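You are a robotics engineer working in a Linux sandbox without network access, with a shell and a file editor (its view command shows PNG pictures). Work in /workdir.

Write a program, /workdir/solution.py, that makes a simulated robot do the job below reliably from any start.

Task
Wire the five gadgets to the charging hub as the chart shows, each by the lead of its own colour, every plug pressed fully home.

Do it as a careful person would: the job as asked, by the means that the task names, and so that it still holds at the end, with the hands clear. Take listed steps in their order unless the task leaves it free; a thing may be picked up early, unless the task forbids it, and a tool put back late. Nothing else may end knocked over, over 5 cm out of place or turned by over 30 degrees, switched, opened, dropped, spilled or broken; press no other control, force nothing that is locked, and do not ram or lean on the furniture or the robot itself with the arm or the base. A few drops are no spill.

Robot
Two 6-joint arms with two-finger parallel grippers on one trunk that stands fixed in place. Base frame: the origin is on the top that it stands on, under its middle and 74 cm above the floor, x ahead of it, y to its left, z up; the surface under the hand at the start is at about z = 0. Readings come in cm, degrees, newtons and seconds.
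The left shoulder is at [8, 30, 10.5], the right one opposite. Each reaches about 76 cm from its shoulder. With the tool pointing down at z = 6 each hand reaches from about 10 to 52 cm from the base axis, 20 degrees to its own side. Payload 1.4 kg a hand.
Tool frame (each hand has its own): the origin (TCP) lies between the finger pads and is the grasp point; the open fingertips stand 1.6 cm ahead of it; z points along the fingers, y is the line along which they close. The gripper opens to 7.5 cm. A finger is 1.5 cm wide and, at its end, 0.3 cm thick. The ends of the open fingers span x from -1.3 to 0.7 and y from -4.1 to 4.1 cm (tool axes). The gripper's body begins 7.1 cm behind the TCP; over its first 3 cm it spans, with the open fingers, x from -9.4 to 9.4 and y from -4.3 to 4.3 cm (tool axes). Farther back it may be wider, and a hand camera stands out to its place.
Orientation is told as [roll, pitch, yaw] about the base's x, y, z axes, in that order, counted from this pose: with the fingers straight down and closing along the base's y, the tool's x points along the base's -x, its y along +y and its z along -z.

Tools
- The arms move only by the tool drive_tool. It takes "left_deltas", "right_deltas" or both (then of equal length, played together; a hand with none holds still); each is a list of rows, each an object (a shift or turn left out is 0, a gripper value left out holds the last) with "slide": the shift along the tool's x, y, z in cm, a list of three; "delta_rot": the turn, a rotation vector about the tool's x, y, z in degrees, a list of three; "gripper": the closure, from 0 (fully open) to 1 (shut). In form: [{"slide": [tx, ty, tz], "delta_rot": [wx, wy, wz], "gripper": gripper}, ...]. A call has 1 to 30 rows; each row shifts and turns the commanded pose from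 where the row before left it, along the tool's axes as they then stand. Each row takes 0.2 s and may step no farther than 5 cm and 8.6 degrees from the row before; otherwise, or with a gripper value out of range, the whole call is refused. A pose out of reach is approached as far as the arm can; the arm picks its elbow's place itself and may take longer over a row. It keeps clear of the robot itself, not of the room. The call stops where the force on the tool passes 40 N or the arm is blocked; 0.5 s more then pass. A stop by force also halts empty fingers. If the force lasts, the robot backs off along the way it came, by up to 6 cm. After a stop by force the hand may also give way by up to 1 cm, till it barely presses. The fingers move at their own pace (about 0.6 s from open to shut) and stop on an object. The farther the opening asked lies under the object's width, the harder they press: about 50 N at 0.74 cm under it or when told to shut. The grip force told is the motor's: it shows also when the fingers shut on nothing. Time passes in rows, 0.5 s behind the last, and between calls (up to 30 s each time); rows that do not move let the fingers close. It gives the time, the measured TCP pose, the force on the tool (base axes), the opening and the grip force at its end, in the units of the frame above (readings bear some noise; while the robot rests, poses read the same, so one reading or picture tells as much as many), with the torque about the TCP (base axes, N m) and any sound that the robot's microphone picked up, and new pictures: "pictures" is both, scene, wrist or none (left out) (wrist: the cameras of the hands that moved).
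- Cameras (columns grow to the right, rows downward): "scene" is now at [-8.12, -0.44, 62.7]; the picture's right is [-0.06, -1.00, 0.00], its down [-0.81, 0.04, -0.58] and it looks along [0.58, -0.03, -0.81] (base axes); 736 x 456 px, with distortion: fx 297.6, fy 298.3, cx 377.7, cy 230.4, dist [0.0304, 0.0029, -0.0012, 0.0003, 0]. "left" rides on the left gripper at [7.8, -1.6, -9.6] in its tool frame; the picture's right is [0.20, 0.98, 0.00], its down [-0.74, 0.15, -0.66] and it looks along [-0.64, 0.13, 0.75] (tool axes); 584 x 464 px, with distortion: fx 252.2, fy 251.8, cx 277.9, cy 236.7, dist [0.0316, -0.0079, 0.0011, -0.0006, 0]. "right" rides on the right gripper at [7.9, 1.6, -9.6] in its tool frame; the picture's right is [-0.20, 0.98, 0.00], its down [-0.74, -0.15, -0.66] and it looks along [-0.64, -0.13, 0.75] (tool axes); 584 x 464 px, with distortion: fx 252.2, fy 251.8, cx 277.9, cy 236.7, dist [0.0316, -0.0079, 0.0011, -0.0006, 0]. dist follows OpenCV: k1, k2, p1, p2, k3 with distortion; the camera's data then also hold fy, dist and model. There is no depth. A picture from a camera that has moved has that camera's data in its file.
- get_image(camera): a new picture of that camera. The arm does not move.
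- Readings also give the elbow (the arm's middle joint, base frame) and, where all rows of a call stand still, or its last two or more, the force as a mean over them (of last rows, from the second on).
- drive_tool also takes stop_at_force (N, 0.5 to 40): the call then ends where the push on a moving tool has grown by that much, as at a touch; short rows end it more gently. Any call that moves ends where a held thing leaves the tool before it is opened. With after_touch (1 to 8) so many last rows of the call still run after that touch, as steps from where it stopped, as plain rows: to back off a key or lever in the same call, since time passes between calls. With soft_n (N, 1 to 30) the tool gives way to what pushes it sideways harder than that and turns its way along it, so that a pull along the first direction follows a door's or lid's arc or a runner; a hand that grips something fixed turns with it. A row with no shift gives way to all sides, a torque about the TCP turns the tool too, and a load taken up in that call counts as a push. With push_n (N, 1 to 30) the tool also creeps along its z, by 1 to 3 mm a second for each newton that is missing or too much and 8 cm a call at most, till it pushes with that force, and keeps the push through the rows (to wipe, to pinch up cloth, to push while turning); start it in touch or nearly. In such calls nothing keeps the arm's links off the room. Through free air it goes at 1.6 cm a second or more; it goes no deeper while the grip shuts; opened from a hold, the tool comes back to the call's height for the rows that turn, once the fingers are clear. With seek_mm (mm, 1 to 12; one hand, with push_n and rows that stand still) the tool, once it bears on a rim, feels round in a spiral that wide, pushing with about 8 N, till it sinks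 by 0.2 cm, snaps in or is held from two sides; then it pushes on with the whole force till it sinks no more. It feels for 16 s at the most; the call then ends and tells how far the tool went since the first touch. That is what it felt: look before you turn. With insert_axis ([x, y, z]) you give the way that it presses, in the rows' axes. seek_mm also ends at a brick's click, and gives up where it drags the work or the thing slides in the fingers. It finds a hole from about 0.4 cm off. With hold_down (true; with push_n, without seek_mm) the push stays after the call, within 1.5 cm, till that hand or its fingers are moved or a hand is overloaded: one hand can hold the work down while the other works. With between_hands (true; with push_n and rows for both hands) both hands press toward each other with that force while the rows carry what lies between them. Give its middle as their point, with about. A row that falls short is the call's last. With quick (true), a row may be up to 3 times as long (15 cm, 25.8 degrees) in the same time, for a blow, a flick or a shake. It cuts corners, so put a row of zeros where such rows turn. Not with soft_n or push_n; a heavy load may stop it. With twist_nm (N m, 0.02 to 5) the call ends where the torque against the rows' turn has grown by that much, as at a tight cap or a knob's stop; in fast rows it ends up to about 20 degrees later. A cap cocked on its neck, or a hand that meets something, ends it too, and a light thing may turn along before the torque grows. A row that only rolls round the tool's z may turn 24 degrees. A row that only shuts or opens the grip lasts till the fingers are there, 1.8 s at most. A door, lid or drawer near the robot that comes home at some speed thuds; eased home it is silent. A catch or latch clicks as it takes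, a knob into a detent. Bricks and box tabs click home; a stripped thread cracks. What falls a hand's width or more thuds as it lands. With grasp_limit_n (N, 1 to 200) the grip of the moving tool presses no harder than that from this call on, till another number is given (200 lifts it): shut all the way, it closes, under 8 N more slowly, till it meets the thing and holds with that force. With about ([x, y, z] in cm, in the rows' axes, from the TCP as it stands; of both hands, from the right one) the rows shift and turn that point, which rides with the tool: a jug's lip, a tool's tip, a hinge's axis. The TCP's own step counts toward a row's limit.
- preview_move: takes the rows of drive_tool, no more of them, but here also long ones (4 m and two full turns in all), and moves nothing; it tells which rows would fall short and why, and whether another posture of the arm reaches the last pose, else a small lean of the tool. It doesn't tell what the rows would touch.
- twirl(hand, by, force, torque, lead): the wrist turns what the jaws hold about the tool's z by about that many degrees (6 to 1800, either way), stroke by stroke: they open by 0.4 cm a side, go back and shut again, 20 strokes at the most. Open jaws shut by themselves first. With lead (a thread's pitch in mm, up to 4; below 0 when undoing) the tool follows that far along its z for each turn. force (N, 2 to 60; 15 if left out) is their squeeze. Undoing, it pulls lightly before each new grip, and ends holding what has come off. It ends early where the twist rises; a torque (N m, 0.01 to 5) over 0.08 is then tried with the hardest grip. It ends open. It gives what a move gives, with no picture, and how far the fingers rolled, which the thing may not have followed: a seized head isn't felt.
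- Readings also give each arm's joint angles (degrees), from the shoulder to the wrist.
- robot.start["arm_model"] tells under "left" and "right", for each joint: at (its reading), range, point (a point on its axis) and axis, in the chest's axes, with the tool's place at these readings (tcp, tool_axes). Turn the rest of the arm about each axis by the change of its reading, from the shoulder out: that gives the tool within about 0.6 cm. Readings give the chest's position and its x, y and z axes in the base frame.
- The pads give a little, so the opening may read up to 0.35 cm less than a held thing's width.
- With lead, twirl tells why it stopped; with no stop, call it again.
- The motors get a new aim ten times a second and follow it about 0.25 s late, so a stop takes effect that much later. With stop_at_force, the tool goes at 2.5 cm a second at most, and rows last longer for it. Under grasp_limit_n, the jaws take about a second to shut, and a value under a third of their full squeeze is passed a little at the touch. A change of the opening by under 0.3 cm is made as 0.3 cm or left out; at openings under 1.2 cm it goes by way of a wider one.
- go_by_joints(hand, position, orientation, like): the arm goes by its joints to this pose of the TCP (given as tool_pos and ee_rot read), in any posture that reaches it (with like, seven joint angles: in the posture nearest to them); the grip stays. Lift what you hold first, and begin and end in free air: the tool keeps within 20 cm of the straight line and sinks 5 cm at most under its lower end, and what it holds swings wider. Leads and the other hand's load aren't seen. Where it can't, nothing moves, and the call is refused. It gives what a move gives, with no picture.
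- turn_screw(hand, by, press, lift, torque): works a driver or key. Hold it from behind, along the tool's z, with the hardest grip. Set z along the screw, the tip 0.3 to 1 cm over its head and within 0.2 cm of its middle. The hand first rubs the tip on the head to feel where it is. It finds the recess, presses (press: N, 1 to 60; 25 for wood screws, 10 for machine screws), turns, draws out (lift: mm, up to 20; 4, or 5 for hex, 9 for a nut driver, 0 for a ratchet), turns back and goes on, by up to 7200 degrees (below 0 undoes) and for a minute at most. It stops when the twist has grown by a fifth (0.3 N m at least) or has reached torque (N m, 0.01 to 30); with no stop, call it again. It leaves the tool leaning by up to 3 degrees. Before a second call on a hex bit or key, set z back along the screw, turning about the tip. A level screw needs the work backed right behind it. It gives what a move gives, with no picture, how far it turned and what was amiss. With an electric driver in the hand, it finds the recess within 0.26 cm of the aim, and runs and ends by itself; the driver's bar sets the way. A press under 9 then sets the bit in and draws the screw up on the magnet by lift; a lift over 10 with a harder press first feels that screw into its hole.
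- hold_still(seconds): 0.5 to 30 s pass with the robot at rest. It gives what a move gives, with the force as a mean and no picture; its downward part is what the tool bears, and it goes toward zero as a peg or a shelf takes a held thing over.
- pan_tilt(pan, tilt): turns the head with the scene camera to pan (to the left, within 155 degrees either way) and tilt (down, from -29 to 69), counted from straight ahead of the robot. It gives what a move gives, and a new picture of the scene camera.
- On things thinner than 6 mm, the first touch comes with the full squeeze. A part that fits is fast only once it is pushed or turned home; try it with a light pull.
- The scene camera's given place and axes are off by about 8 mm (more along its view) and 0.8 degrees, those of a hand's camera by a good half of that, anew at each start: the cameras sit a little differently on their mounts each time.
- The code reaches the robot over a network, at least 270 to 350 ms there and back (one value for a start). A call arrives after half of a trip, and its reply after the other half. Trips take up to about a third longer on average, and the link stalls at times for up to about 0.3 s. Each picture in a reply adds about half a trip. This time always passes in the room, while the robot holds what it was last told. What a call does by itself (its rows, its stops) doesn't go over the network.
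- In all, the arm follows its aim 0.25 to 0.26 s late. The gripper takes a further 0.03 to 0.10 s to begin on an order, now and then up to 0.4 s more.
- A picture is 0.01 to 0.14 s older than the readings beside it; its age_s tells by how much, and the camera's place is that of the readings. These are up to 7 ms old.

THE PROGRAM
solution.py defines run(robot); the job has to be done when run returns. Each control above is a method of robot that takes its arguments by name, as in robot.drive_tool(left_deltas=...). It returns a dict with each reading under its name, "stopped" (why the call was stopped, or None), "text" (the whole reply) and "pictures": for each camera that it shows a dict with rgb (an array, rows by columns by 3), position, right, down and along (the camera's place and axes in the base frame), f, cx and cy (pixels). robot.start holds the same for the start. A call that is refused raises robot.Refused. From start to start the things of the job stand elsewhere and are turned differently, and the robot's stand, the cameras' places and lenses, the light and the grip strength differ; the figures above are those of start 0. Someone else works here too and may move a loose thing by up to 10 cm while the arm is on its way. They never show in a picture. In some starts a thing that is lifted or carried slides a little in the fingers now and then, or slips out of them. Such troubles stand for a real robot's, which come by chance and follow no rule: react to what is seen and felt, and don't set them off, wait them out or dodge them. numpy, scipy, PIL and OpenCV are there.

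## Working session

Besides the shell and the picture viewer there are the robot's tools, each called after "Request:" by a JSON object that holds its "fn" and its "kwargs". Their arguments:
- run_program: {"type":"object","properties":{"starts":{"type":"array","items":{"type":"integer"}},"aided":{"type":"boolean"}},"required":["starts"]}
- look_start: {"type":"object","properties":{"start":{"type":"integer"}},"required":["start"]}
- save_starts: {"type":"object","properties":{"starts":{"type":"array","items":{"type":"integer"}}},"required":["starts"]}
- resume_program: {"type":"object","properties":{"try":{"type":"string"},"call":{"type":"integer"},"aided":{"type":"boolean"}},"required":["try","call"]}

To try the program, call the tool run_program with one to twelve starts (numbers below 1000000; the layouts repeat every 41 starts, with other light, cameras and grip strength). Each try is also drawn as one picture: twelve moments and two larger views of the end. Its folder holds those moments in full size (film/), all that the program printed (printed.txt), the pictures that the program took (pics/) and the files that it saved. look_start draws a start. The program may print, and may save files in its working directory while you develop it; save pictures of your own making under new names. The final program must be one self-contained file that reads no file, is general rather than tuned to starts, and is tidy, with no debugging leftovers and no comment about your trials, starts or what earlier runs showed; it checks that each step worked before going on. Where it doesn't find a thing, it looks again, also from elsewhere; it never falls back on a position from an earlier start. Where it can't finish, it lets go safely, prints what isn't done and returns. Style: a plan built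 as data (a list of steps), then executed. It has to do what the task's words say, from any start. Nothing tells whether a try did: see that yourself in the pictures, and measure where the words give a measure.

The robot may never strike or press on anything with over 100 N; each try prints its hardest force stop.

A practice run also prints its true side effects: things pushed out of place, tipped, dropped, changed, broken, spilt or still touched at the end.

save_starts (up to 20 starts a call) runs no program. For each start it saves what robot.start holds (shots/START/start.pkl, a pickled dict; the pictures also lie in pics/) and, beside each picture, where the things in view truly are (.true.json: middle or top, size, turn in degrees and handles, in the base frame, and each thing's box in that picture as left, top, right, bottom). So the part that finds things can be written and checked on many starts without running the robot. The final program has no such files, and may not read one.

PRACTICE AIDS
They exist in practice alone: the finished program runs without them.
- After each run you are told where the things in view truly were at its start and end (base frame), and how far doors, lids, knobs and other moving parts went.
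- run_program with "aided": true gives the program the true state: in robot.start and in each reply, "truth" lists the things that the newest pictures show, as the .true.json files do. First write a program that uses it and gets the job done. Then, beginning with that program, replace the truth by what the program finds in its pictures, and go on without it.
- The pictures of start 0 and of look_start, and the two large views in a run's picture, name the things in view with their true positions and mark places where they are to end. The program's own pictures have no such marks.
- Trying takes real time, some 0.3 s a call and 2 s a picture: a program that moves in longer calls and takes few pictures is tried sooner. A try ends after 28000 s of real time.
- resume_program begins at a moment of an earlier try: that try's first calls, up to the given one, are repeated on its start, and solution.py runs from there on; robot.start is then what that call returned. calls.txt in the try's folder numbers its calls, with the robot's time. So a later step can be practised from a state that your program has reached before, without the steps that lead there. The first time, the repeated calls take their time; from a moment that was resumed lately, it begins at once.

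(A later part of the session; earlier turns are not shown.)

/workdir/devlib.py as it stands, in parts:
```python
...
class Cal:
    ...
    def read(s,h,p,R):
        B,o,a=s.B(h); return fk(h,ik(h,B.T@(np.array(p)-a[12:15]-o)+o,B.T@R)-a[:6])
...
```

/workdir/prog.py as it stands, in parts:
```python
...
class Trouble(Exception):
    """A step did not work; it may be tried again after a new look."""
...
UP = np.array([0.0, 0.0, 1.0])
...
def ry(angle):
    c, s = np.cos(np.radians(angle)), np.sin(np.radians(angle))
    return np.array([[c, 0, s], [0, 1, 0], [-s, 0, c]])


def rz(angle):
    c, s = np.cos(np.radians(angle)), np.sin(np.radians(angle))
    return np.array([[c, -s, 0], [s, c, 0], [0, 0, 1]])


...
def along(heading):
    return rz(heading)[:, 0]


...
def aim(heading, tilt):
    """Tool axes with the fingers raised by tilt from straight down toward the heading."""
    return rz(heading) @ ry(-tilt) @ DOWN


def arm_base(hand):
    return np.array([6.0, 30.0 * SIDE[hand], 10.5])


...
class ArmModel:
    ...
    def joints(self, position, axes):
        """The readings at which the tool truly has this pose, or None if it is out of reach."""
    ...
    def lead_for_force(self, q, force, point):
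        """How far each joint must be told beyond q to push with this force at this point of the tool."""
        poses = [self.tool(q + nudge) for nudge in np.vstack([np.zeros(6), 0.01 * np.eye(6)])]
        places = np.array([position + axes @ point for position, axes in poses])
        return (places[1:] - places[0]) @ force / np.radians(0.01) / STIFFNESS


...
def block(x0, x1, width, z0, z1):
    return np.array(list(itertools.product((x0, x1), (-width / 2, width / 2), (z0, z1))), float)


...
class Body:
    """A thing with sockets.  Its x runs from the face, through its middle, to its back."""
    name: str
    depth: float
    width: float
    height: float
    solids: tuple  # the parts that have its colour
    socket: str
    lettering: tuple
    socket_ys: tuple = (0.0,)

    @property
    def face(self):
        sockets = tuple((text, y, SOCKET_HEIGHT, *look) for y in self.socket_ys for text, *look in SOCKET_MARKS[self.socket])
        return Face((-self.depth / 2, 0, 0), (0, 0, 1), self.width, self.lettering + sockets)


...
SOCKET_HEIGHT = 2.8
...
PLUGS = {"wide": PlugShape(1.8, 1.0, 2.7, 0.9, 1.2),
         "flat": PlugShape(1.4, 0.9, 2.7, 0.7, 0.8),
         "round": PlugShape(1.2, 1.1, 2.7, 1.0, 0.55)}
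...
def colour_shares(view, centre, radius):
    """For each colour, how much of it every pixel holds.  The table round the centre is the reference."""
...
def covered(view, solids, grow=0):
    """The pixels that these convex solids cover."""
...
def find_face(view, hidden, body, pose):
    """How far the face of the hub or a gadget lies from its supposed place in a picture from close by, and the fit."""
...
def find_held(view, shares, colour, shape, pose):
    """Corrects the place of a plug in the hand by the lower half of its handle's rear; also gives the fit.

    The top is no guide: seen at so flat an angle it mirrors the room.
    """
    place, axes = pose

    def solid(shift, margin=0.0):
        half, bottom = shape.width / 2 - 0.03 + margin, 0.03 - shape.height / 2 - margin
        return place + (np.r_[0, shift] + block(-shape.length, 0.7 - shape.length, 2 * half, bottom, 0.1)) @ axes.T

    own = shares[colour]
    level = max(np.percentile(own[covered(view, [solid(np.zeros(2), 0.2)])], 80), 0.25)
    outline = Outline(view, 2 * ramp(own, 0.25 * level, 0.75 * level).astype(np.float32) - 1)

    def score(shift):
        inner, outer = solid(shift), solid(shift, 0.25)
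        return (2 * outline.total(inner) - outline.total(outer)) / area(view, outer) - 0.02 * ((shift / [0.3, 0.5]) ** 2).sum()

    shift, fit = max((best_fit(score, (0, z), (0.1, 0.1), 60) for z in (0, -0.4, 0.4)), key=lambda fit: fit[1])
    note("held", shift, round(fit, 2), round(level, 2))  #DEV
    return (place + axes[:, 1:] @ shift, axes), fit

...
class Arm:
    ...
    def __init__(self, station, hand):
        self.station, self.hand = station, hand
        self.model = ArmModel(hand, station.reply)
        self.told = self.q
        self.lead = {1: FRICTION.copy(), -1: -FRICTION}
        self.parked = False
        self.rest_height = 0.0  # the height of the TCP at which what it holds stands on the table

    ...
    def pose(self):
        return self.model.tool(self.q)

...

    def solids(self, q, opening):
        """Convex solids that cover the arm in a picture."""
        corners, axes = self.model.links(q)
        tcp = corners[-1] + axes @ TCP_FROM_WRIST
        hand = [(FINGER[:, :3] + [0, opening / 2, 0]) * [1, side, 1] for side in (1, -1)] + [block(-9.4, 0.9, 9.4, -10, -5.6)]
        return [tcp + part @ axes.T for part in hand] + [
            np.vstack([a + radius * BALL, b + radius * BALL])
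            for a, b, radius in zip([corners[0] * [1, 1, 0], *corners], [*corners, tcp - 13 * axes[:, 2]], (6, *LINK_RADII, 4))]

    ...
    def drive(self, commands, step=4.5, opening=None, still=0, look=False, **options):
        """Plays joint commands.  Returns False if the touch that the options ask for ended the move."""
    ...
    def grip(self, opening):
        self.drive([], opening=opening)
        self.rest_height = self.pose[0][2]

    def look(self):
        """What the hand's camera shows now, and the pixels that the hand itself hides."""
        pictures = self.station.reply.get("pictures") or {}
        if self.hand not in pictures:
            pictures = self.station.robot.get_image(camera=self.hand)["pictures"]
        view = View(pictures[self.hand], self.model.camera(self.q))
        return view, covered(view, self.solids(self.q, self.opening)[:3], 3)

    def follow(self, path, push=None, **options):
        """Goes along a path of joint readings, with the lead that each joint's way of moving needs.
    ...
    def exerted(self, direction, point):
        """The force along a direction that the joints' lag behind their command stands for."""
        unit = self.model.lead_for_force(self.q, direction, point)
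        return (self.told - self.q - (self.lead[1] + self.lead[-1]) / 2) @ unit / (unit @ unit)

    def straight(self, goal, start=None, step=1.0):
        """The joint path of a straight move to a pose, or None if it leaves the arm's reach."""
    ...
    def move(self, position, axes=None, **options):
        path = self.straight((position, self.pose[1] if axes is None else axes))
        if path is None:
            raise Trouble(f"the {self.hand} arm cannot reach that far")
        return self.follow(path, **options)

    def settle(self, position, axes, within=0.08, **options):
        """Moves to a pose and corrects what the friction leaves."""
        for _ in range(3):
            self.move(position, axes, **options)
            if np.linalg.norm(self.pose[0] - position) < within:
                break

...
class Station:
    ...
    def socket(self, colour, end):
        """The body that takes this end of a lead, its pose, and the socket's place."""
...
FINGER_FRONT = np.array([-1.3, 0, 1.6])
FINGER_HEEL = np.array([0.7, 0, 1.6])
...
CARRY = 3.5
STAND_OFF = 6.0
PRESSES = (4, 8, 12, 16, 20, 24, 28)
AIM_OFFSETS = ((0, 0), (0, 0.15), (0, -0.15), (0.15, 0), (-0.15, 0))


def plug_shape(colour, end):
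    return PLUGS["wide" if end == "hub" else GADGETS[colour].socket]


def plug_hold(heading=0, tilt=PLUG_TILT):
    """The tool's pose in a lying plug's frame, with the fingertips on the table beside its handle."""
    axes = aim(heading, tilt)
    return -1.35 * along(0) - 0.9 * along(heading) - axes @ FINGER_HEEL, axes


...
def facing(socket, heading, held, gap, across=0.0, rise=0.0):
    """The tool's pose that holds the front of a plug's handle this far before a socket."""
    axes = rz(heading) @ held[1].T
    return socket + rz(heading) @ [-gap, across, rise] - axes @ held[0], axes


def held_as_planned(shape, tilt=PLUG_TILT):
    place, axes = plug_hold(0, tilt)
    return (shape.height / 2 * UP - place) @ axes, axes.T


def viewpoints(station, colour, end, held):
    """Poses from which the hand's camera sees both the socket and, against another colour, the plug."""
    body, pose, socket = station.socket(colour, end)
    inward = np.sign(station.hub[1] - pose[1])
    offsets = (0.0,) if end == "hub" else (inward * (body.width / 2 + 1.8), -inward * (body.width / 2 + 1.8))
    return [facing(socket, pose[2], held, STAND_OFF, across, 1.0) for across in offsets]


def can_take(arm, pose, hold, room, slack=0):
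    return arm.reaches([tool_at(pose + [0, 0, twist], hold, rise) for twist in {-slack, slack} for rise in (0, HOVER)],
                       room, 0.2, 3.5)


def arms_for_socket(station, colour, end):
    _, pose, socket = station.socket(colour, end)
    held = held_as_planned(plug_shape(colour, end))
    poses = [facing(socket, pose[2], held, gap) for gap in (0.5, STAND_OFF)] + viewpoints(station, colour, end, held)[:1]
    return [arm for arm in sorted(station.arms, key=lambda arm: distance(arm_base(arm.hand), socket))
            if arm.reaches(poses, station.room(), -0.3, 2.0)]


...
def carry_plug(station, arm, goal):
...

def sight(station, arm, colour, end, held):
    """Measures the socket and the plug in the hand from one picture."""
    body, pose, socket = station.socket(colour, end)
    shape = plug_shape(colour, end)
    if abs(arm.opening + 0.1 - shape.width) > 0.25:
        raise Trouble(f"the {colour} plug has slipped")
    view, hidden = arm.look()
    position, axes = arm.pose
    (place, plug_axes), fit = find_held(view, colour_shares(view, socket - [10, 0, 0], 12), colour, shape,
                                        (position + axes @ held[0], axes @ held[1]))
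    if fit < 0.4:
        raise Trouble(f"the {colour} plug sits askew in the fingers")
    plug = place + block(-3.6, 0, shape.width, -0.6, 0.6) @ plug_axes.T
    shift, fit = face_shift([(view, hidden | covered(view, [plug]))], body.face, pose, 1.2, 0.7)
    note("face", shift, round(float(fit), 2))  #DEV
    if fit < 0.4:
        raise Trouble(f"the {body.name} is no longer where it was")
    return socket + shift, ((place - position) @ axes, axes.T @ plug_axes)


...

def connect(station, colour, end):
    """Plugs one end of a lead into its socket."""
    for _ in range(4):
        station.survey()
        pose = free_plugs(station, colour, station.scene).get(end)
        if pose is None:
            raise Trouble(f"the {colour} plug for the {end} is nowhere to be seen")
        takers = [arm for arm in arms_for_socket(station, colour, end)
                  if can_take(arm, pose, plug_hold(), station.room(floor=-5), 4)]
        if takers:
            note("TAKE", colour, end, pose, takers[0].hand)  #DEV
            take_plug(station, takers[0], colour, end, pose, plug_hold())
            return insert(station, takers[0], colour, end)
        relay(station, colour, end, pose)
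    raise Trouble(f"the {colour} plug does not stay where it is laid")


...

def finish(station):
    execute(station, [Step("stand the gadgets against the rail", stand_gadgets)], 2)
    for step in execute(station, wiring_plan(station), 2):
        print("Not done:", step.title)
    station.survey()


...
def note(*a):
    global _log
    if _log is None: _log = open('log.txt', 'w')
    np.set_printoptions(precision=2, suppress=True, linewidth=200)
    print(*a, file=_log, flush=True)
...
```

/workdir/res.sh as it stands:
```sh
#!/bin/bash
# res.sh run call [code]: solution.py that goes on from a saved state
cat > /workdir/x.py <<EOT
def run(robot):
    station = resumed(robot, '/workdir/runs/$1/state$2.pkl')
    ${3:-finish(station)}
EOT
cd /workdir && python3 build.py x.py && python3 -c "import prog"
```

View /workdir/v/a.png

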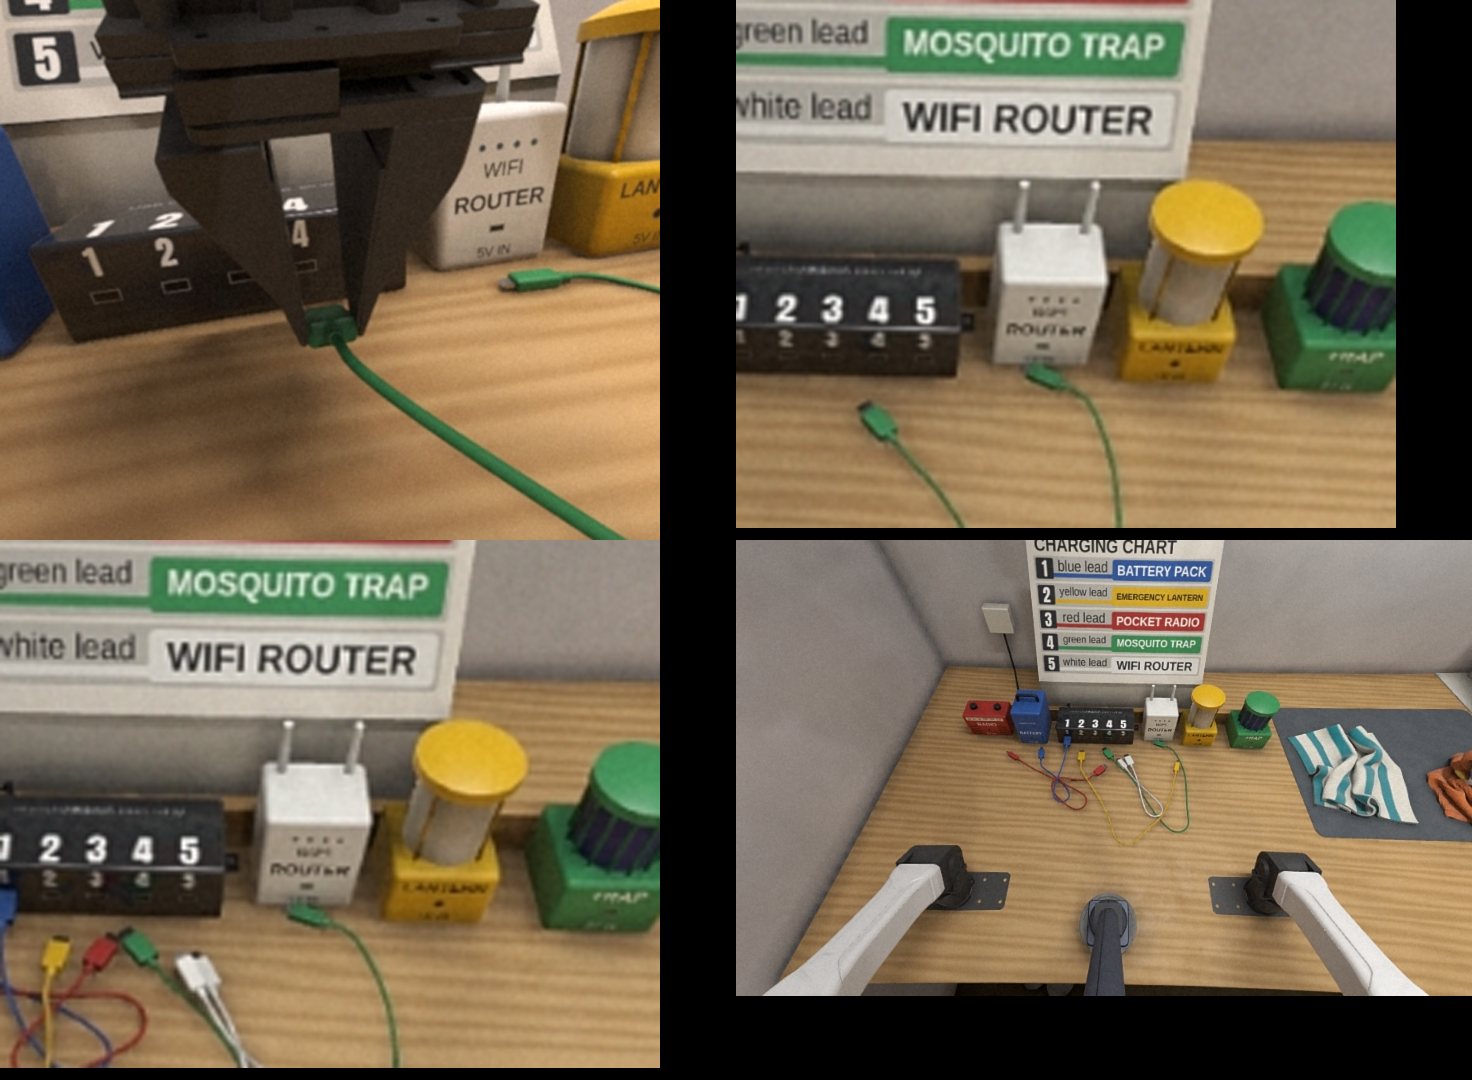

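```bash
cd /workdir && python3 - <<'EOF'
s=open('parts/p8_plugs.py').read()
s=s.replace('''STAND_OFF = 6.0
PRESSES = (4, 8, 12, 16, 20, 24, 28)
AIM_OFFSETS = ((0, 0), (0, 0.15), (0, -0.15), (0.15, 0), (-0.15, 0))
''','''STAND_OFF = 6.5
FIRM_TILT = 55  # a flatter hand presses harder for the same load on the wrist
FEEL = 2.5
WRIST_LAG = 27.0  # the robot takes an arm for blocked when a joint lags much more than this
SEARCH = ((0, 0), (0, 0), (0, -0.3), (0, 0.3), (0.3, 0), (-0.3, 0), (0, -0.6), (0, 0.6), (0, 0))
''')
s=s.replace("- 0.9 * along(heading) - axes @ FINGER_HEEL","- 0.75 * along(heading) - axes @ FINGER_HEEL")
i=s.index('def viewpoints'); j=s.index('def can_take')
s=s[:i]+'''def viewpoint(socket, heading, held):
    """A pose before a socket with the plug's nose down, so that the hand's camera sees it against the table."""
    return facing(socket, heading, (held[0], held[1] @ ry(-18)), STAND_OFF, 0, 0.5)


'''+s[j:]
s=s.replace("[facing(socket, pose[2], held, gap) for gap in (0.5, STAND_OFF)] + viewpoints(station, colour, end, held)[:1]",
            "[facing(socket, pose[2], held, gap) for gap in (0.5, STAND_OFF)] + [viewpoint(socket, pose[2], held)]")
i=s.index('def sight(station'); j=s.index('def connect(')
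s=s[:i]+'''class Fitting:
    """A plug in the hand before its socket."""

    def __init__(self, station, arm, colour, end):
        self.station, self.arm, self.colour = station, arm, colour
        self.shape = plug_shape(colour, end)
        self.body, self.pose, self.socket = station.socket(colour, end)
        self.heading = self.pose[2]
        self.held = held_as_planned(self.shape, tilt_of(arm.pose[1]))
        self.bias = np.zeros(2)  # by how much the tip comes to rest beside its aim
        self.snaps = station.sounds.count("snap")

    @property
    def plug(self):
        position, axes = self.arm.pose
        return position + axes @ self.held[0], axes @ self.held[1]

    @property
    def tip(self):
        """Where the metal tip is from the socket's mouth: inward, to the left and up."""
        place, axes = self.plug
        return (place + self.shape.tip * axes[:, 0] - self.socket) @ rz(self.heading)

    @property
    def snapped(self):
        return self.station.sounds.count("snap") > self.snaps

    def tool(self, depth, offset=(0, 0)):
        return facing(self.socket, self.heading, self.held, self.shape.tip - depth, *offset)

    def command(self, depth, offset, force):
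        """The joint command that puts the tip there and pushes straight inward with this force."""
        q = self.arm.model.joints(*self.tool(depth, offset - self.bias))
        if q is None:
            raise Trouble(f"the {self.arm.hand} arm cannot reach the socket")
        return q + self.arm.middle_lead + self.arm.model.lead_for_force(q, force * along(self.heading), self.held[0])

    def check_grip(self):
        if abs(self.arm.opening + 0.1 - self.shape.width) > 0.25:
            raise Trouble(f"the {self.colour} plug has slipped")

    def see_plug(self):
        self.check_grip()
        view, _ = self.arm.look()
        place, fit = find_held(view, colour_shares(view, self.socket - [10, 0, 0], 12), self.colour, self.shape, self.plug)
        if fit < 0.35:
            raise Trouble(f"the {self.colour} plug sits askew in the fingers")
        position, axes = self.arm.pose
        self.held = (place - position) @ axes, self.held[1]

    def see_socket(self):
        """Corrects the socket's place by the lettering round it; False if that cannot be made out."""
        view, hidden = self.arm.look()
        place, axes = self.plug
        plug = place + block(-3.6, 0, self.shape.width, -0.6, 0.6) @ axes.T
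        shift, fit = find_face(view, hidden | covered(view, [plug]), self.body, self.pose)
        note("face", shift, round(float(fit), 2), self.tip)  #DEV
        if fit > 0.35:
            self.pose, self.socket = self.pose + shift * [1, 1, 0], self.socket + shift * [1, 1, 0]
            self.socket[2] = SOCKET_HEIGHT + shift[2]
        return fit > 0.35

    def touch(self):
        """Sets the tip on the face just above the socket, which tells how deep the plug sits in the fingers."""
        self.arm.move(*self.tool(-1.5), step=1.5, look=True)
        self.see_socket()
        self.arm.move(*self.tool(-0.4, (0, 0.45)), step=0.8)
        self.arm.drive([self.command(0, np.array([0, 0.45]), FEEL)], step=0.5)
        for _ in range(3):
            if self.arm.exerted(along(self.heading), self.held[0]) > 0.6 * FEEL:
                break
            self.arm.drive([self.command(self.tip[0] + 0.2, np.array([0, 0.45]), FEEL)], step=0.5)
        self.arm.drive([self.command(self.tip[0], np.array([0, 0.55]), FEEL)], step=0.5, look=True)
        self.see_socket()
        note("touch", self.tip, self.arm.force)  #DEV
        if abs(self.tip[0]) > 1.3:
            raise Trouble(f"the {self.colour} plug does not meet the {self.body.name} where it should")
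        self.held = self.held[0] - self.tip[0] * self.held[1][:, 0], self.held[1]

    def find_mouth(self):
        """Rubs the tip over the face in shrinking circles till it sinks in."""
        for centre in np.array(SEARCH, float):
            circles = [centre + radius * along(60 * k)[:2] for k, radius in enumerate(np.linspace(0.9, 0.25, 24))]
            self.arm.drive([self.command(0, offset, FEEL) for offset in (*circles, centre)], step=0)
            note("spiral", centre, self.bias, self.tip, self.arm.force)  #DEV
            if self.tip[0] > 0.1:
                return True
            self.bias += 0.8 * (self.tip[1:] - centre)
        return False

    def press(self):
        """Presses harder and harder, with a wiggle against jamming, till the plug snaps home."""
        per_newton = abs(self.arm.model.lead_for_force(self.arm.q, along(self.heading), self.held[0])).max()
        hardest = min((WRIST_LAG - 1) / per_newton, 28)
        centre, last = 0.5 * self.tip[1:], FEEL
        for force in (11, 17, hardest, hardest):
            depth = self.tip[0] + 0.02 * (force - last) + 0.1
            self.arm.drive([self.command(depth, centre + 0.5 * along(60 * k)[:2], min(last + 1.5 * k, force))
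                            for k in range(12)] + [self.command(depth, centre, force)], step=0)
            note("press", round(force, 1), self.tip, self.arm.force, self.snapped)  #DEV
            last = force
            if self.snapped:
                break
        self.arm.drive([self.command(self.tip[0] - 0.025 * last, centre, FEEL)], step=2.0)
        note("eased", self.tip, self.arm.force)  #DEV

    def regrip(self):
        """Takes a plug that sticks in its socket anew, with a flatter hand and more of the fingers on it."""
        depth, offset = self.tip[0], self.tip[1:]
        self.arm.drive([self.command(depth, offset + self.bias, 0)], opening=self.shape.width + 0.8, still=2)
        axes = aim(0, FIRM_TILT)
        self.held = (np.array([1.75, 0, 0.9]) + axes @ FINGER_HEEL) @ axes, axes.T
        self.arm.settle(*self.tool(depth, offset), within=0.12, step=1.0)
        self.arm.grip(0)
        self.check_grip()

    def release(self):
        self.arm.drive([self.command(self.tip[0], self.tip[1:] + self.bias, 0)], opening=self.shape.width + 1.2, still=3)
        position, axes = self.arm.pose
        lifted = position + 3 * UP - 0.5 * along(self.heading), axes
        self.arm.follow(self.arm.straight(lifted) + self.arm.straight((position + 7 * UP - 4 * along(self.heading), axes), lifted),
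                        step=1.5)


def insert(station, arm, colour, end):
    fitting = Fitting(station, arm, colour, end)
    carry_plug(station, arm, viewpoint(fitting.socket, fitting.heading, fitting.held))
    fitting.see_plug()
    if not fitting.see_socket():
        raise Trouble(f"the {fitting.body.name} is no longer where it was")
    fitting.touch()
    fitting.find_mouth()
    fitting.press()
    if not fitting.snapped and fitting.tip[0] > 0.2:
        fitting.regrip()
        fitting.press()
    if not fitting.snapped:
        arm.drive([fitting.command(0, fitting.tip[1:], -12 if fitting.tip[0] > 0.2 else 0), fitting.command(-2, np.zeros(2), 0)], step=1.5)
        arm.move(*fitting.tool(-STAND_OFF), step=1.5)
        raise Trouble(f"the {colour} plug does not go into the {fitting.body.name}")
    station.plugged.add((colour, end))
    fitting.release()


'''+s[j:]
open('parts/p8_plugs.py','w').write(s)

s=open('parts/p4_faces.py').read()
s=s.replace("return (place + axes[:, 1:] @ shift, axes), fit","return place + axes[:, 1:] @ shift, fit")
open('parts/p4_faces.py','w').write(s)

s=open('parts/p1_kin.py').read()
s=s.replace('''def arm_base(hand):''','''def tilt_of(axes):
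    return np.degrees(np.arctan2(-axes[2, 0], -axes[2, 2]))


def arm_base(hand):''')
open('parts/p1_kin.py','w').write(s)

s=open('parts/p5_motion.py').read()
s=s.replace('''    def solids(self, q, opening):''','''    @property
    def middle_lead(self):
        return (self.lead[1] + self.lead[-1]) / 2

    def solids(self, q, opening):''')
s=s.replace("(self.told - self.q - (self.lead[1] + self.lead[-1]) / 2)","(self.told - self.q - self.middle_lead)")
s=s.replace('''                self.told = self.q
                if "stop_at_force"''','''                for arm in self.station.arms:
                    arm.told = arm.q
                if "stop_at_force"''')
open('parts/p5_motion.py','w').write(s)
EOF
python3 - <<'EOF'
import re
s=open('/workdir/parts/p9_run.py').read()
print(s[s.index('def finish'):])
EOF
python3 - <<'EOF'
import sys; sys.path.insert(0,'/workdir')
import os; os.chdir('/workdir'); os.system('python3 build.py')
from prog import *
h=held_as_planned(PLUGS['wide']); p,a=viewpoint(np.array([43,0,2.8]),0,h); print(tilt_of(a),p)
axes=aim(0,55); held=(np.array([1.75, 0, 0.9]) + axes @ FINGER_HEEL) @ axes, axes.T
p,a=facing(np.array([0,0,2.8]),0,held,0); print(p+a@FINGER_HEEL,p+a@FINGER_FRONT,p+a@[7.8,0,-9.6])
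EOF
./res.sh 014_start0 99 "execute(station, wiring_plan((station.survey(), station)[1]), 1); station.survey()"
```

```text
def finish(station):
    execute(station, [Step("stand the gadgets against the rail", stand_gadgets)], 2)
    for step in execute(station, wiring_plan(station), 2):
        print("Not done:", step.title)
    station.survey()


def run(robot):
    station = Station(robot)
    station.fold_arms()
    station.find_hub()
    station.read_chart()
    station.calibrate()
    finish(station)

24.000000000000004 [34.33697601  0.          5.21979581]
[-1.75  0.    1.9 ] [-0.60284713  0.          3.53830409] [-14.99689559   0.           2.50807657]
```

```bash
cd /workdir && wc -l parts/*.py && cat parts/p8_plugs.py
```

```text
   22 parts/p0_head.py
  177 parts/p1_kin.py
  184 parts/p2_view.py
  332 parts/p3_things.py
  118 parts/p4_faces.py
  253 parts/p5_motion.py
  139 parts/p6_station.py
  195 parts/p7_gadgets.py
  322 parts/p8_plugs.py
   73 parts/p9_run.py
 1815 total


# ---------------------------------------------------------------- plugging in

ENDS = ("hub", "gadget")
PLUG_TILT = 42
HOVER = 6.5
CARRY = 3.5
STAND_OFF = 6.5
FIRM_TILT = 55  # a flatter hand presses harder for the same load on the wrist
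FEEL = 2.5
WRIST_LAG = 27.0  # the robot takes an arm for blocked when a joint lags much more than this
SEARCH = ((0, 0), (0, 0), (0, -0.3), (0, 0.3), (0.3, 0), (-0.3, 0), (0, -0.6), (0, 0.6), (0, 0))


def plug_shape(colour, end):
    return PLUGS["wide" if end == "hub" else GADGETS[colour].socket]


def plug_hold(heading=0, tilt=PLUG_TILT):
    """The tool's pose in a lying plug's frame, with the fingertips on the table beside its handle."""
    axes = aim(heading, tilt)
    return -1.35 * along(0) - 0.75 * along(heading) - axes @ FINGER_HEEL, axes


def fixed_solids(station):
    """The hub, the gadgets and the plugs that are already in."""
    return [body_hull(HUB, station.hub), *(body_hull(GADGETS[colour], pose) for colour, pose in station.gadgets.items()),
            *(station.socket(*plug)[2] + block(-4.0, 0, 2.0, -0.7, 0.7) for plug in station.plugged)]


def free_plugs(station, colour, scene):
    """The poses of a lead's loose plugs in a head view, by their ends."""
    view, hidden, shares = scene
    ends = [end for end in ENDS if (colour, end) not in station.plugged]
    found = find_plugs(view, shares, colour, plug_shape(colour, ends[-1]), hidden | covered(view, fixed_solids(station), 1),
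                       (0, rail_x(station.hub)), (station.hub[1] - 52, station.wall), 0.2, 5)
    note("  plugs", colour, [(s.pose.round(1).tolist(), round(float(s.quality), 2), round(float(s.breadth), 2)) for s in found])  #DEV
    found = [sighting for sighting in found if sighting.quality > 0.35][:len(ends)]
    found.sort(key=lambda sighting: -sighting.breadth)
    if len(found) < len(ends):
        ends = ends[::-1] if found and found[0].breadth < 1.5 else ends
    for known_colour, known_end, place in station.identified:
        for sighting, end in zip(found, ends):
            if known_colour == colour and distance(sighting.pose, place) < 1.5 and end != known_end:
                ends = ends[::-1]
                break
    return {end: sighting.pose for end, sighting in zip(ends, found)}


def clutter(station, colour, points):
    """How much of anything but this lead lies at these points of the table."""
    view, hidden, shares = station.scene
    others = np.max([shares[name] for name in TINTS if name != colour], 0)
    return view.sample(points + 0.3 * UP, np.maximum(others, hidden.astype(np.float32)), outside=1).max(-1)


def facing(socket, heading, held, gap, across=0.0, rise=0.0):
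    """The tool's pose that holds the front of a plug's handle this far before a socket."""
    axes = rz(heading) @ held[1].T
    return socket + rz(heading) @ [-gap, across, rise] - axes @ held[0], axes


def held_as_planned(shape, tilt=PLUG_TILT):
    place, axes = plug_hold(0, tilt)
    return (shape.height / 2 * UP - place) @ axes, axes.T


def viewpoint(socket, heading, held):
    """A pose before a socket with the plug's nose down, so that the hand's camera sees it against the table."""
    return facing(socket, heading, (held[0], held[1] @ ry(-18)), STAND_OFF, 0, 0.5)


def can_take(arm, pose, hold, room, slack=0):
    return arm.reaches([tool_at(pose + [0, 0, twist], hold, rise) for twist in {-slack, slack} for rise in (0, HOVER)],
                       room, 0.2, 3.5)


def arms_for_socket(station, colour, end):
    _, pose, socket = station.socket(colour, end)
    held = held_as_planned(plug_shape(colour, end))
    poses = [facing(socket, pose[2], held, gap) for gap in (0.5, STAND_OFF)] + [viewpoint(socket, pose[2], held)]
    return [arm for arm in sorted(station.arms, key=lambda arm: distance(arm_base(arm.hand), socket))
            if arm.reaches(poses, station.room(), -0.3, 2.0)]


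def take_plug(station, arm, colour, end, pose, hold):
    """Looks at a lying plug from close by and grips it.  Gives the pose it had."""
    shape = plug_shape(colour, end)
    arm.travel(arm.model.joints(*tool_at(pose, hold, HOVER)), station.room(), opening=shape.width + 1.5, look=True)
    view, hidden = arm.look()
    middle = placed(np.array([-1.35, 0, 0]), pose)
    found = find_plugs(view, colour_shares(view, middle, 14), colour, shape, hidden | covered(view, fixed_solids(station)),
                       (middle[0] - 4.5, middle[0] + 4.5), (middle[1] - 4.5, middle[1] + 4.5), 0.1, 3)
    note("close look", pose, [(np.round(s.pose - pose, 2).tolist(), round(float(s.quality), 2), round(float(s.breadth), 2)) for s in found])  #DEV
    found = [s for s in found if s.quality > 0.3 and distance(s.middle, middle) < 1.5 and abs(wrap(s.pose[2] - pose[2])) < 25]
    if not found:
        raise Trouble(f"the {colour} plug is no longer where it was")
    # The hand's slanting view is sure across its line of sight; along it, the head's steep one is better.
    sight_line = along(bearing(middle - view.position))
    pose = found[0].pose - 0.75 * np.clip((found[0].pose - pose) @ sight_line, -0.8, 0.8) * sight_line
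    arm.settle(*tool_at(pose, hold, 1.6), within=0.12, step=2.0)
    arm.move(*tool_at(pose, hold, -0.25), push=(0 * UP, FINGER_HEEL), step=0.7)
    note("down", arm.pose[0] - tool_at(pose, hold)[0], arm.force)  #DEV
    arm.grip(0)
    note("width", arm.opening, shape.width)  #DEV
    if abs(arm.opening + 0.1 - shape.width) > 0.2:
        other = ENDS[end == ENDS[0]]
        if abs(arm.opening + 0.1 - plug_shape(colour, other).width) < 0.15:
            station.identified.append((colour, other, pose))
        raise Trouble(f"the fingers did not close on the {colour} plug for the {end}")
    return pose


def put_plug_down(arm, pose, hold, shape):
    arm.move(*tool_at(pose, hold, 0.1), step=1.0)
    arm.grip(shape.width + 1.5)
    arm.move(*tool_at(pose, hold, HOVER), step=2.0)


def plan_relay(station, colour, end, pose):
    """A way to lay a plug where an arm that reaches its socket can take it from behind."""
    room, socket = station.room(floor=-5), station.socket(colour, end)[2]
    other = (colour, ENDS[end == ENDS[0]])
    grips = [(arm, hold) for tilt in (PLUG_TILT, 20, 0) for heading in (0, 180) for arm in station.arms
             for hold in [plug_hold(heading, tilt)] if can_take(arm, pose, hold, room, 4)]
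    goals = np.array(list(itertools.product(np.arange(12, station.hub[0] - 11, 3), pose[1] + np.arange(-36, 37, 3),
                                            np.arange(-75, 76, 15))))
    beside = np.array([(x, y, 0) for x in (-3.2, -2, -0.8, 0.4) for y in (-1.8, -0.6, 0.6, 1.8)])
    cost = (0.6 * np.hypot(*(goals - pose).T[:2]) + 0.6 * np.hypot(*(goals - socket).T[:2]) + 0.08 * abs(goals[:, 2])
            + 0.04 * abs(wrap(goals[:, 2] - pose[2]))
            + 40 * clutter(station, colour, np.array([placed(beside, goal) for goal in goals])))
    if other in station.plugged:
        cost += 3 * np.maximum(np.hypot(*(goals - station.socket(*other)[2]).T[:2]) - 22, 0)
    takers = arms_for_socket(station, colour, end)
    for goal in goals[np.argsort(cost)]:
        behind = goal - 5 * np.r_[along(goal[2])[:2], 0]
        if any(can_take(arm, goal, plug_hold(), room, 15) for arm in takers):
            for arm, hold in grips:
                if can_take(arm, goal, hold, room) and can_take(arm, behind, hold, room):
                    if arm.level_route(tool_at(pose, hold, CARRY), tool_at(behind, hold, 2), room, 2.0, (0,)):
                        return arm, hold, behind, goal
    raise Trouble(f"no arm can bring the {colour} plug within reach")


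def carry_plug(station, arm, goal):
    position, axes = arm.pose
    lifted = position + max(CARRY + 1.7 - position[2], 0) * UP, axes
    path = arm.level_route(lifted, goal, station.room(), arm.opening, (0, 4))
    if path is None:
        raise Trouble(f"the {arm.hand} arm has no low way for the plug")
    arm.follow((arm.straight(lifted) or []) + path, step=2.5, look=True)


def relay(station, colour, end, pose):
    arm, hold, behind, goal = plan_relay(station, colour, end, pose)
    note("RELAY", colour, end, pose, goal, arm.hand, hold[1][:, 2])  #DEV
    take_plug(station, arm, colour, end, pose, hold)
    carry_plug(station, arm, tool_at(behind, hold, 2))
    arm.move(*tool_at(goal, hold, 1.2), step=1.5)
    put_plug_down(arm, goal, hold, plug_shape(colour, end))


class Fitting:
    """A plug in the hand before its socket."""

    def __init__(self, station, arm, colour, end):
        self.station, self.arm, self.colour = station, arm, colour
        self.shape = plug_shape(colour, end)
        self.body, self.pose, self.socket = station.socket(colour, end)
        self.heading = self.pose[2]
        self.held = held_as_planned(self.shape, tilt_of(arm.pose[1]))
        self.bias = np.zeros(2)  # by how much the tip comes to rest beside its aim
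        self.snaps = station.sounds.count("snap")

    @property
    def plug(self):
        position, axes = self.arm.pose
        return position + axes @ self.held[0], axes @ self.held[1]

    @property
    def tip(self):
        """Where the metal tip is from the socket's mouth: inward, to the left and up."""
        place, axes = self.plug
        return (place + self.shape.tip * axes[:, 0] - self.socket) @ rz(self.heading)

    @property
    def snapped(self):
        return self.station.sounds.count("snap") > self.snaps

    def tool(self, depth, offset=(0, 0)):
        return facing(self.socket, self.heading, self.held, self.shape.tip - depth, *offset)

    def command(self, depth, offset, force):
        """The joint command that puts the tip there and pushes straight inward with this force."""
        q = self.arm.model.joints(*self.tool(depth, offset - self.bias))
        if q is None:
            raise Trouble(f"the {self.arm.hand} arm cannot reach the socket")
        return q + self.arm.middle_lead + self.arm.model.lead_for_force(q, force * along(self.heading), self.held[0])

    def check_grip(self):
        if abs(self.arm.opening + 0.1 - self.shape.width) > 0.25:
            raise Trouble(f"the {self.colour} plug has slipped")

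    def see_plug(self):
        self.check_grip()
        view, _ = self.arm.look()
        place, fit = find_held(view, colour_shares(view, self.socket - [10, 0, 0], 12), self.colour, self.shape, self.plug)
        if fit < 0.35:
            raise Trouble(f"the {self.colour} plug sits askew in the fingers")
        position, axes = self.arm.pose
        self.held = (place - position) @ axes, self.held[1]

    def see_socket(self):
        """Corrects the socket's place by the lettering round it; False if that cannot be made out."""
        view, hidden = self.arm.look()
        place, axes = self.plug
        plug = place + block(-3.6, 0, self.shape.width, -0.6, 0.6) @ axes.T
        shift, fit = find_face(view, hidden | covered(view, [plug]), self.body, self.pose)
        note("face", shift, round(float(fit), 2), self.tip)  #DEV
        if fit > 0.35:
            self.pose, self.socket = self.pose + shift * [1, 1, 0], self.socket + shift * [1, 1, 0]
            self.socket[2] = SOCKET_HEIGHT + shift[2]
        return fit > 0.35

    def touch(self):
        """Sets the tip on the face just above the socket, which tells how deep the plug sits in the fingers."""
        self.arm.move(*self.tool(-1.5), step=1.5, look=True)
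        self.see_socket()
        self.arm.move(*self.tool(-0.4, (0, 0.45)), step=0.8)
        self.arm.drive([self.command(0, np.array([0, 0.45]), FEEL)], step=0.5)
        for _ in range(3):
            if self.arm.exerted(along(self.heading), self.held[0]) > 0.6 * FEEL:
                break
            self.arm.drive([self.command(self.tip[0] + 0.2, np.array([0, 0.45]), FEEL)], step=0.5)
        self.arm.drive([self.command(self.tip[0], np.array([0, 0.55]), FEEL)], step=0.5, look=True)
        self.see_socket()
        note("touch", self.tip, self.arm.force)  #DEV
        if abs(self.tip[0]) > 1.3:
            raise Trouble(f"the {self.colour} plug does not meet the {self.body.name} where it should")
        self.held = self.held[0] - self.tip[0] * self.held[1][:, 0], self.held[1]

    def find_mouth(self):
        """Rubs the tip over the face in shrinking circles till it sinks in."""
        for centre in np.array(SEARCH, float):
            circles = [centre + radius * along(60 * k)[:2] for k, radius in enumerate(np.linspace(0.9, 0.25, 24))]
            self.arm.drive([self.command(0, offset, FEEL) for offset in (*circles, centre)], step=0)
            note("spiral", centre, self.bias, self.tip, self.arm.force)  #DEV
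            if self.tip[0] > 0.1:
                return True
            self.bias += 0.8 * (self.tip[1:] - centre)
        return False

    def press(self):
        """Presses harder and harder, with a wiggle against jamming, till the plug snaps home."""
        per_newton = abs(self.arm.model.lead_for_force(self.arm.q, along(self.heading), self.held[0])).max()
        hardest = min((WRIST_LAG - 1) / per_newton, 28)
        centre, last = 0.5 * self.tip[1:], FEEL
        for force in (11, 17, hardest, hardest):
            depth = self.tip[0] + 0.02 * (force - last) + 0.1
            self.arm.drive([self.command(depth, centre + 0.5 * along(60 * k)[:2], min(last + 1.5 * k, force))
                            for k in range(12)] + [self.command(depth, centre, force)], step=0)
            note("press", round(force, 1), self.tip, self.arm.force, self.snapped)  #DEV
            last = force
            if self.snapped:
                break
        self.arm.drive([self.command(self.tip[0] - 0.025 * last, centre, FEEL)], step=2.0)
        note("eased", self.tip, self.arm.force)  #DEV

    def regrip(self):
        """Takes a plug that sticks in its socket anew, with a flatter hand and more of the fingers on it."""
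        depth, offset = self.tip[0], self.tip[1:]
        self.arm.drive([self.command(depth, offset + self.bias, 0)], opening=self.shape.width + 0.8, still=2)
        axes = aim(0, FIRM_TILT)
        self.held = (np.array([1.75, 0, 0.9]) + axes @ FINGER_HEEL) @ axes, axes.T
        self.arm.settle(*self.tool(depth, offset), within=0.12, step=1.0)
        self.arm.grip(0)
        self.check_grip()

    def release(self):
        self.arm.drive([self.command(self.tip[0], self.tip[1:] + self.bias, 0)], opening=self.shape.width + 1.2, still=3)
        position, axes = self.arm.pose
        lifted = position + 3 * UP - 0.5 * along(self.heading), axes
        self.arm.follow(self.arm.straight(lifted) + self.arm.straight((position + 7 * UP - 4 * along(self.heading), axes), lifted),
                        step=1.5)


def insert(station, arm, colour, end):
    fitting = Fitting(station, arm, colour, end)
    carry_plug(station, arm, viewpoint(fitting.socket, fitting.heading, fitting.held))
    fitting.see_plug()
    if not fitting.see_socket():
        raise Trouble(f"the {fitting.body.name} is no longer where it was")
    fitting.touch()
    fitting.find_mouth()
    fitting.press()
    if not fitting.snapped and fitting.tip[0] > 0.2:
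        fitting.regrip()
        fitting.press()
    if not fitting.snapped:
        arm.drive([fitting.command(0, fitting.tip[1:], -12 if fitting.tip[0] > 0.2 else 0), fitting.command(-2, np.zeros(2), 0)], step=1.5)
        arm.move(*fitting.tool(-STAND_OFF), step=1.5)
        raise Trouble(f"the {colour} plug does not go into the {fitting.body.name}")
    station.plugged.add((colour, end))
    fitting.release()


def connect(station, colour, end):
    """Plugs one end of a lead into its socket."""
    for _ in range(4):
        station.survey()
        pose = free_plugs(station, colour, station.scene).get(end)
        if pose is None:
            raise Trouble(f"the {colour} plug for the {end} is nowhere to be seen")
        takers = [arm for arm in arms_for_socket(station, colour, end)
                  if can_take(arm, pose, plug_hold(), station.room(floor=-5), 4)]
        if takers:
            note("TAKE", colour, end, pose, takers[0].hand)  #DEV
            take_plug(station, takers[0], colour, end, pose, plug_hold())
            return insert(station, takers[0], colour, end)
        relay(station, colour, end, pose)
    raise Trouble(f"the {colour} plug does not stay where it is laid")
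```

Request:
{"fn": "resume_program", "kwargs": {"try": "runs/014_start0", "call": 99}}

```text
start 0: the program ran to its end; ended at 767 s after 179 calls; force stops 0; side effects: none; picture: runs/017_start0/film.png
truly, at the start (base frame, cm): red lead middle [21.7, 26.8, 0.2]; red small plug middle [23.9, 40.2, 0.6], turned 0.0 degrees; blue lead middle [30.1, 24.4, 0.2]; blue wide plug middle [29.6, 34.5, 0.5], turned -10.0 degrees; blue small plug middle [33.9, 33.6, 0.5], turned -10.0 degrees; white lead middle [24.0, -9.8, 0.2]; white wide plug middle [21.2, -0.1, 0.5], turned 4.0 degrees; white small plug middle [25.6, 0.0, 0.5], turned 4.0 degrees; yellow lead middle [15.7, -26.2, 0.2]; yellow wide plug middle [13.3, -12.3, 0.5], turned 1.0 degrees; yellow small plug middle [17.7, -12.2, 0.6], turned 1.0 degrees; green lead middle [35.9, -27.3, 0.2]; green wide plug middle [37.0, -13.8, 0.5], turned 12.0 degrees; green small plug middle [41.3, -13.0, 0.5], turned 12.0 degrees; emergency lantern middle [45.6, -22.6, 7.5], turned -85.0 degrees; pocket radio middle [45.0, 32.5, 4.3], turned -94.0 degrees
truly, at the end (base frame, cm): red lead middle [27.8, 9.3, 0.7]; red wide plug middle [42.0, 4.5, 2.8], turned -91.0 degrees; red small plug middle [31.7, 24.2, 0.6], turned -26.0 degrees; blue lead middle [33.4, 14.8, 1.5]; blue wide plug middle [42.0, 11.7, 2.7], turned -91.0 degrees; blue small plug middle [41.5, 20.5, 2.7], turned -88.0 degrees; white lead middle [30.9, -5.3, 4.5]; white wide plug middle [42.0, -2.7, 2.8], turned -89.0 degrees; white small plug middle [25.8, 1.8, 0.7], turned -161.0 degrees; yellow lead middle [19.6, -1.4, 0.4]; yellow wide plug middle [34.7, 8.2, 0.7], turned -85.0 degrees; yellow small plug middle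 [25.9, -2.4, 0.6], turned -11.0 degrees; green lead middle [31.4, -8.9, 2.9]; green wide plug middle [42.0, 0.9, 2.8], turned -89.0 degrees; green small plug middle [41.5, -12.9, 0.5], turned -14.0 degrees
```

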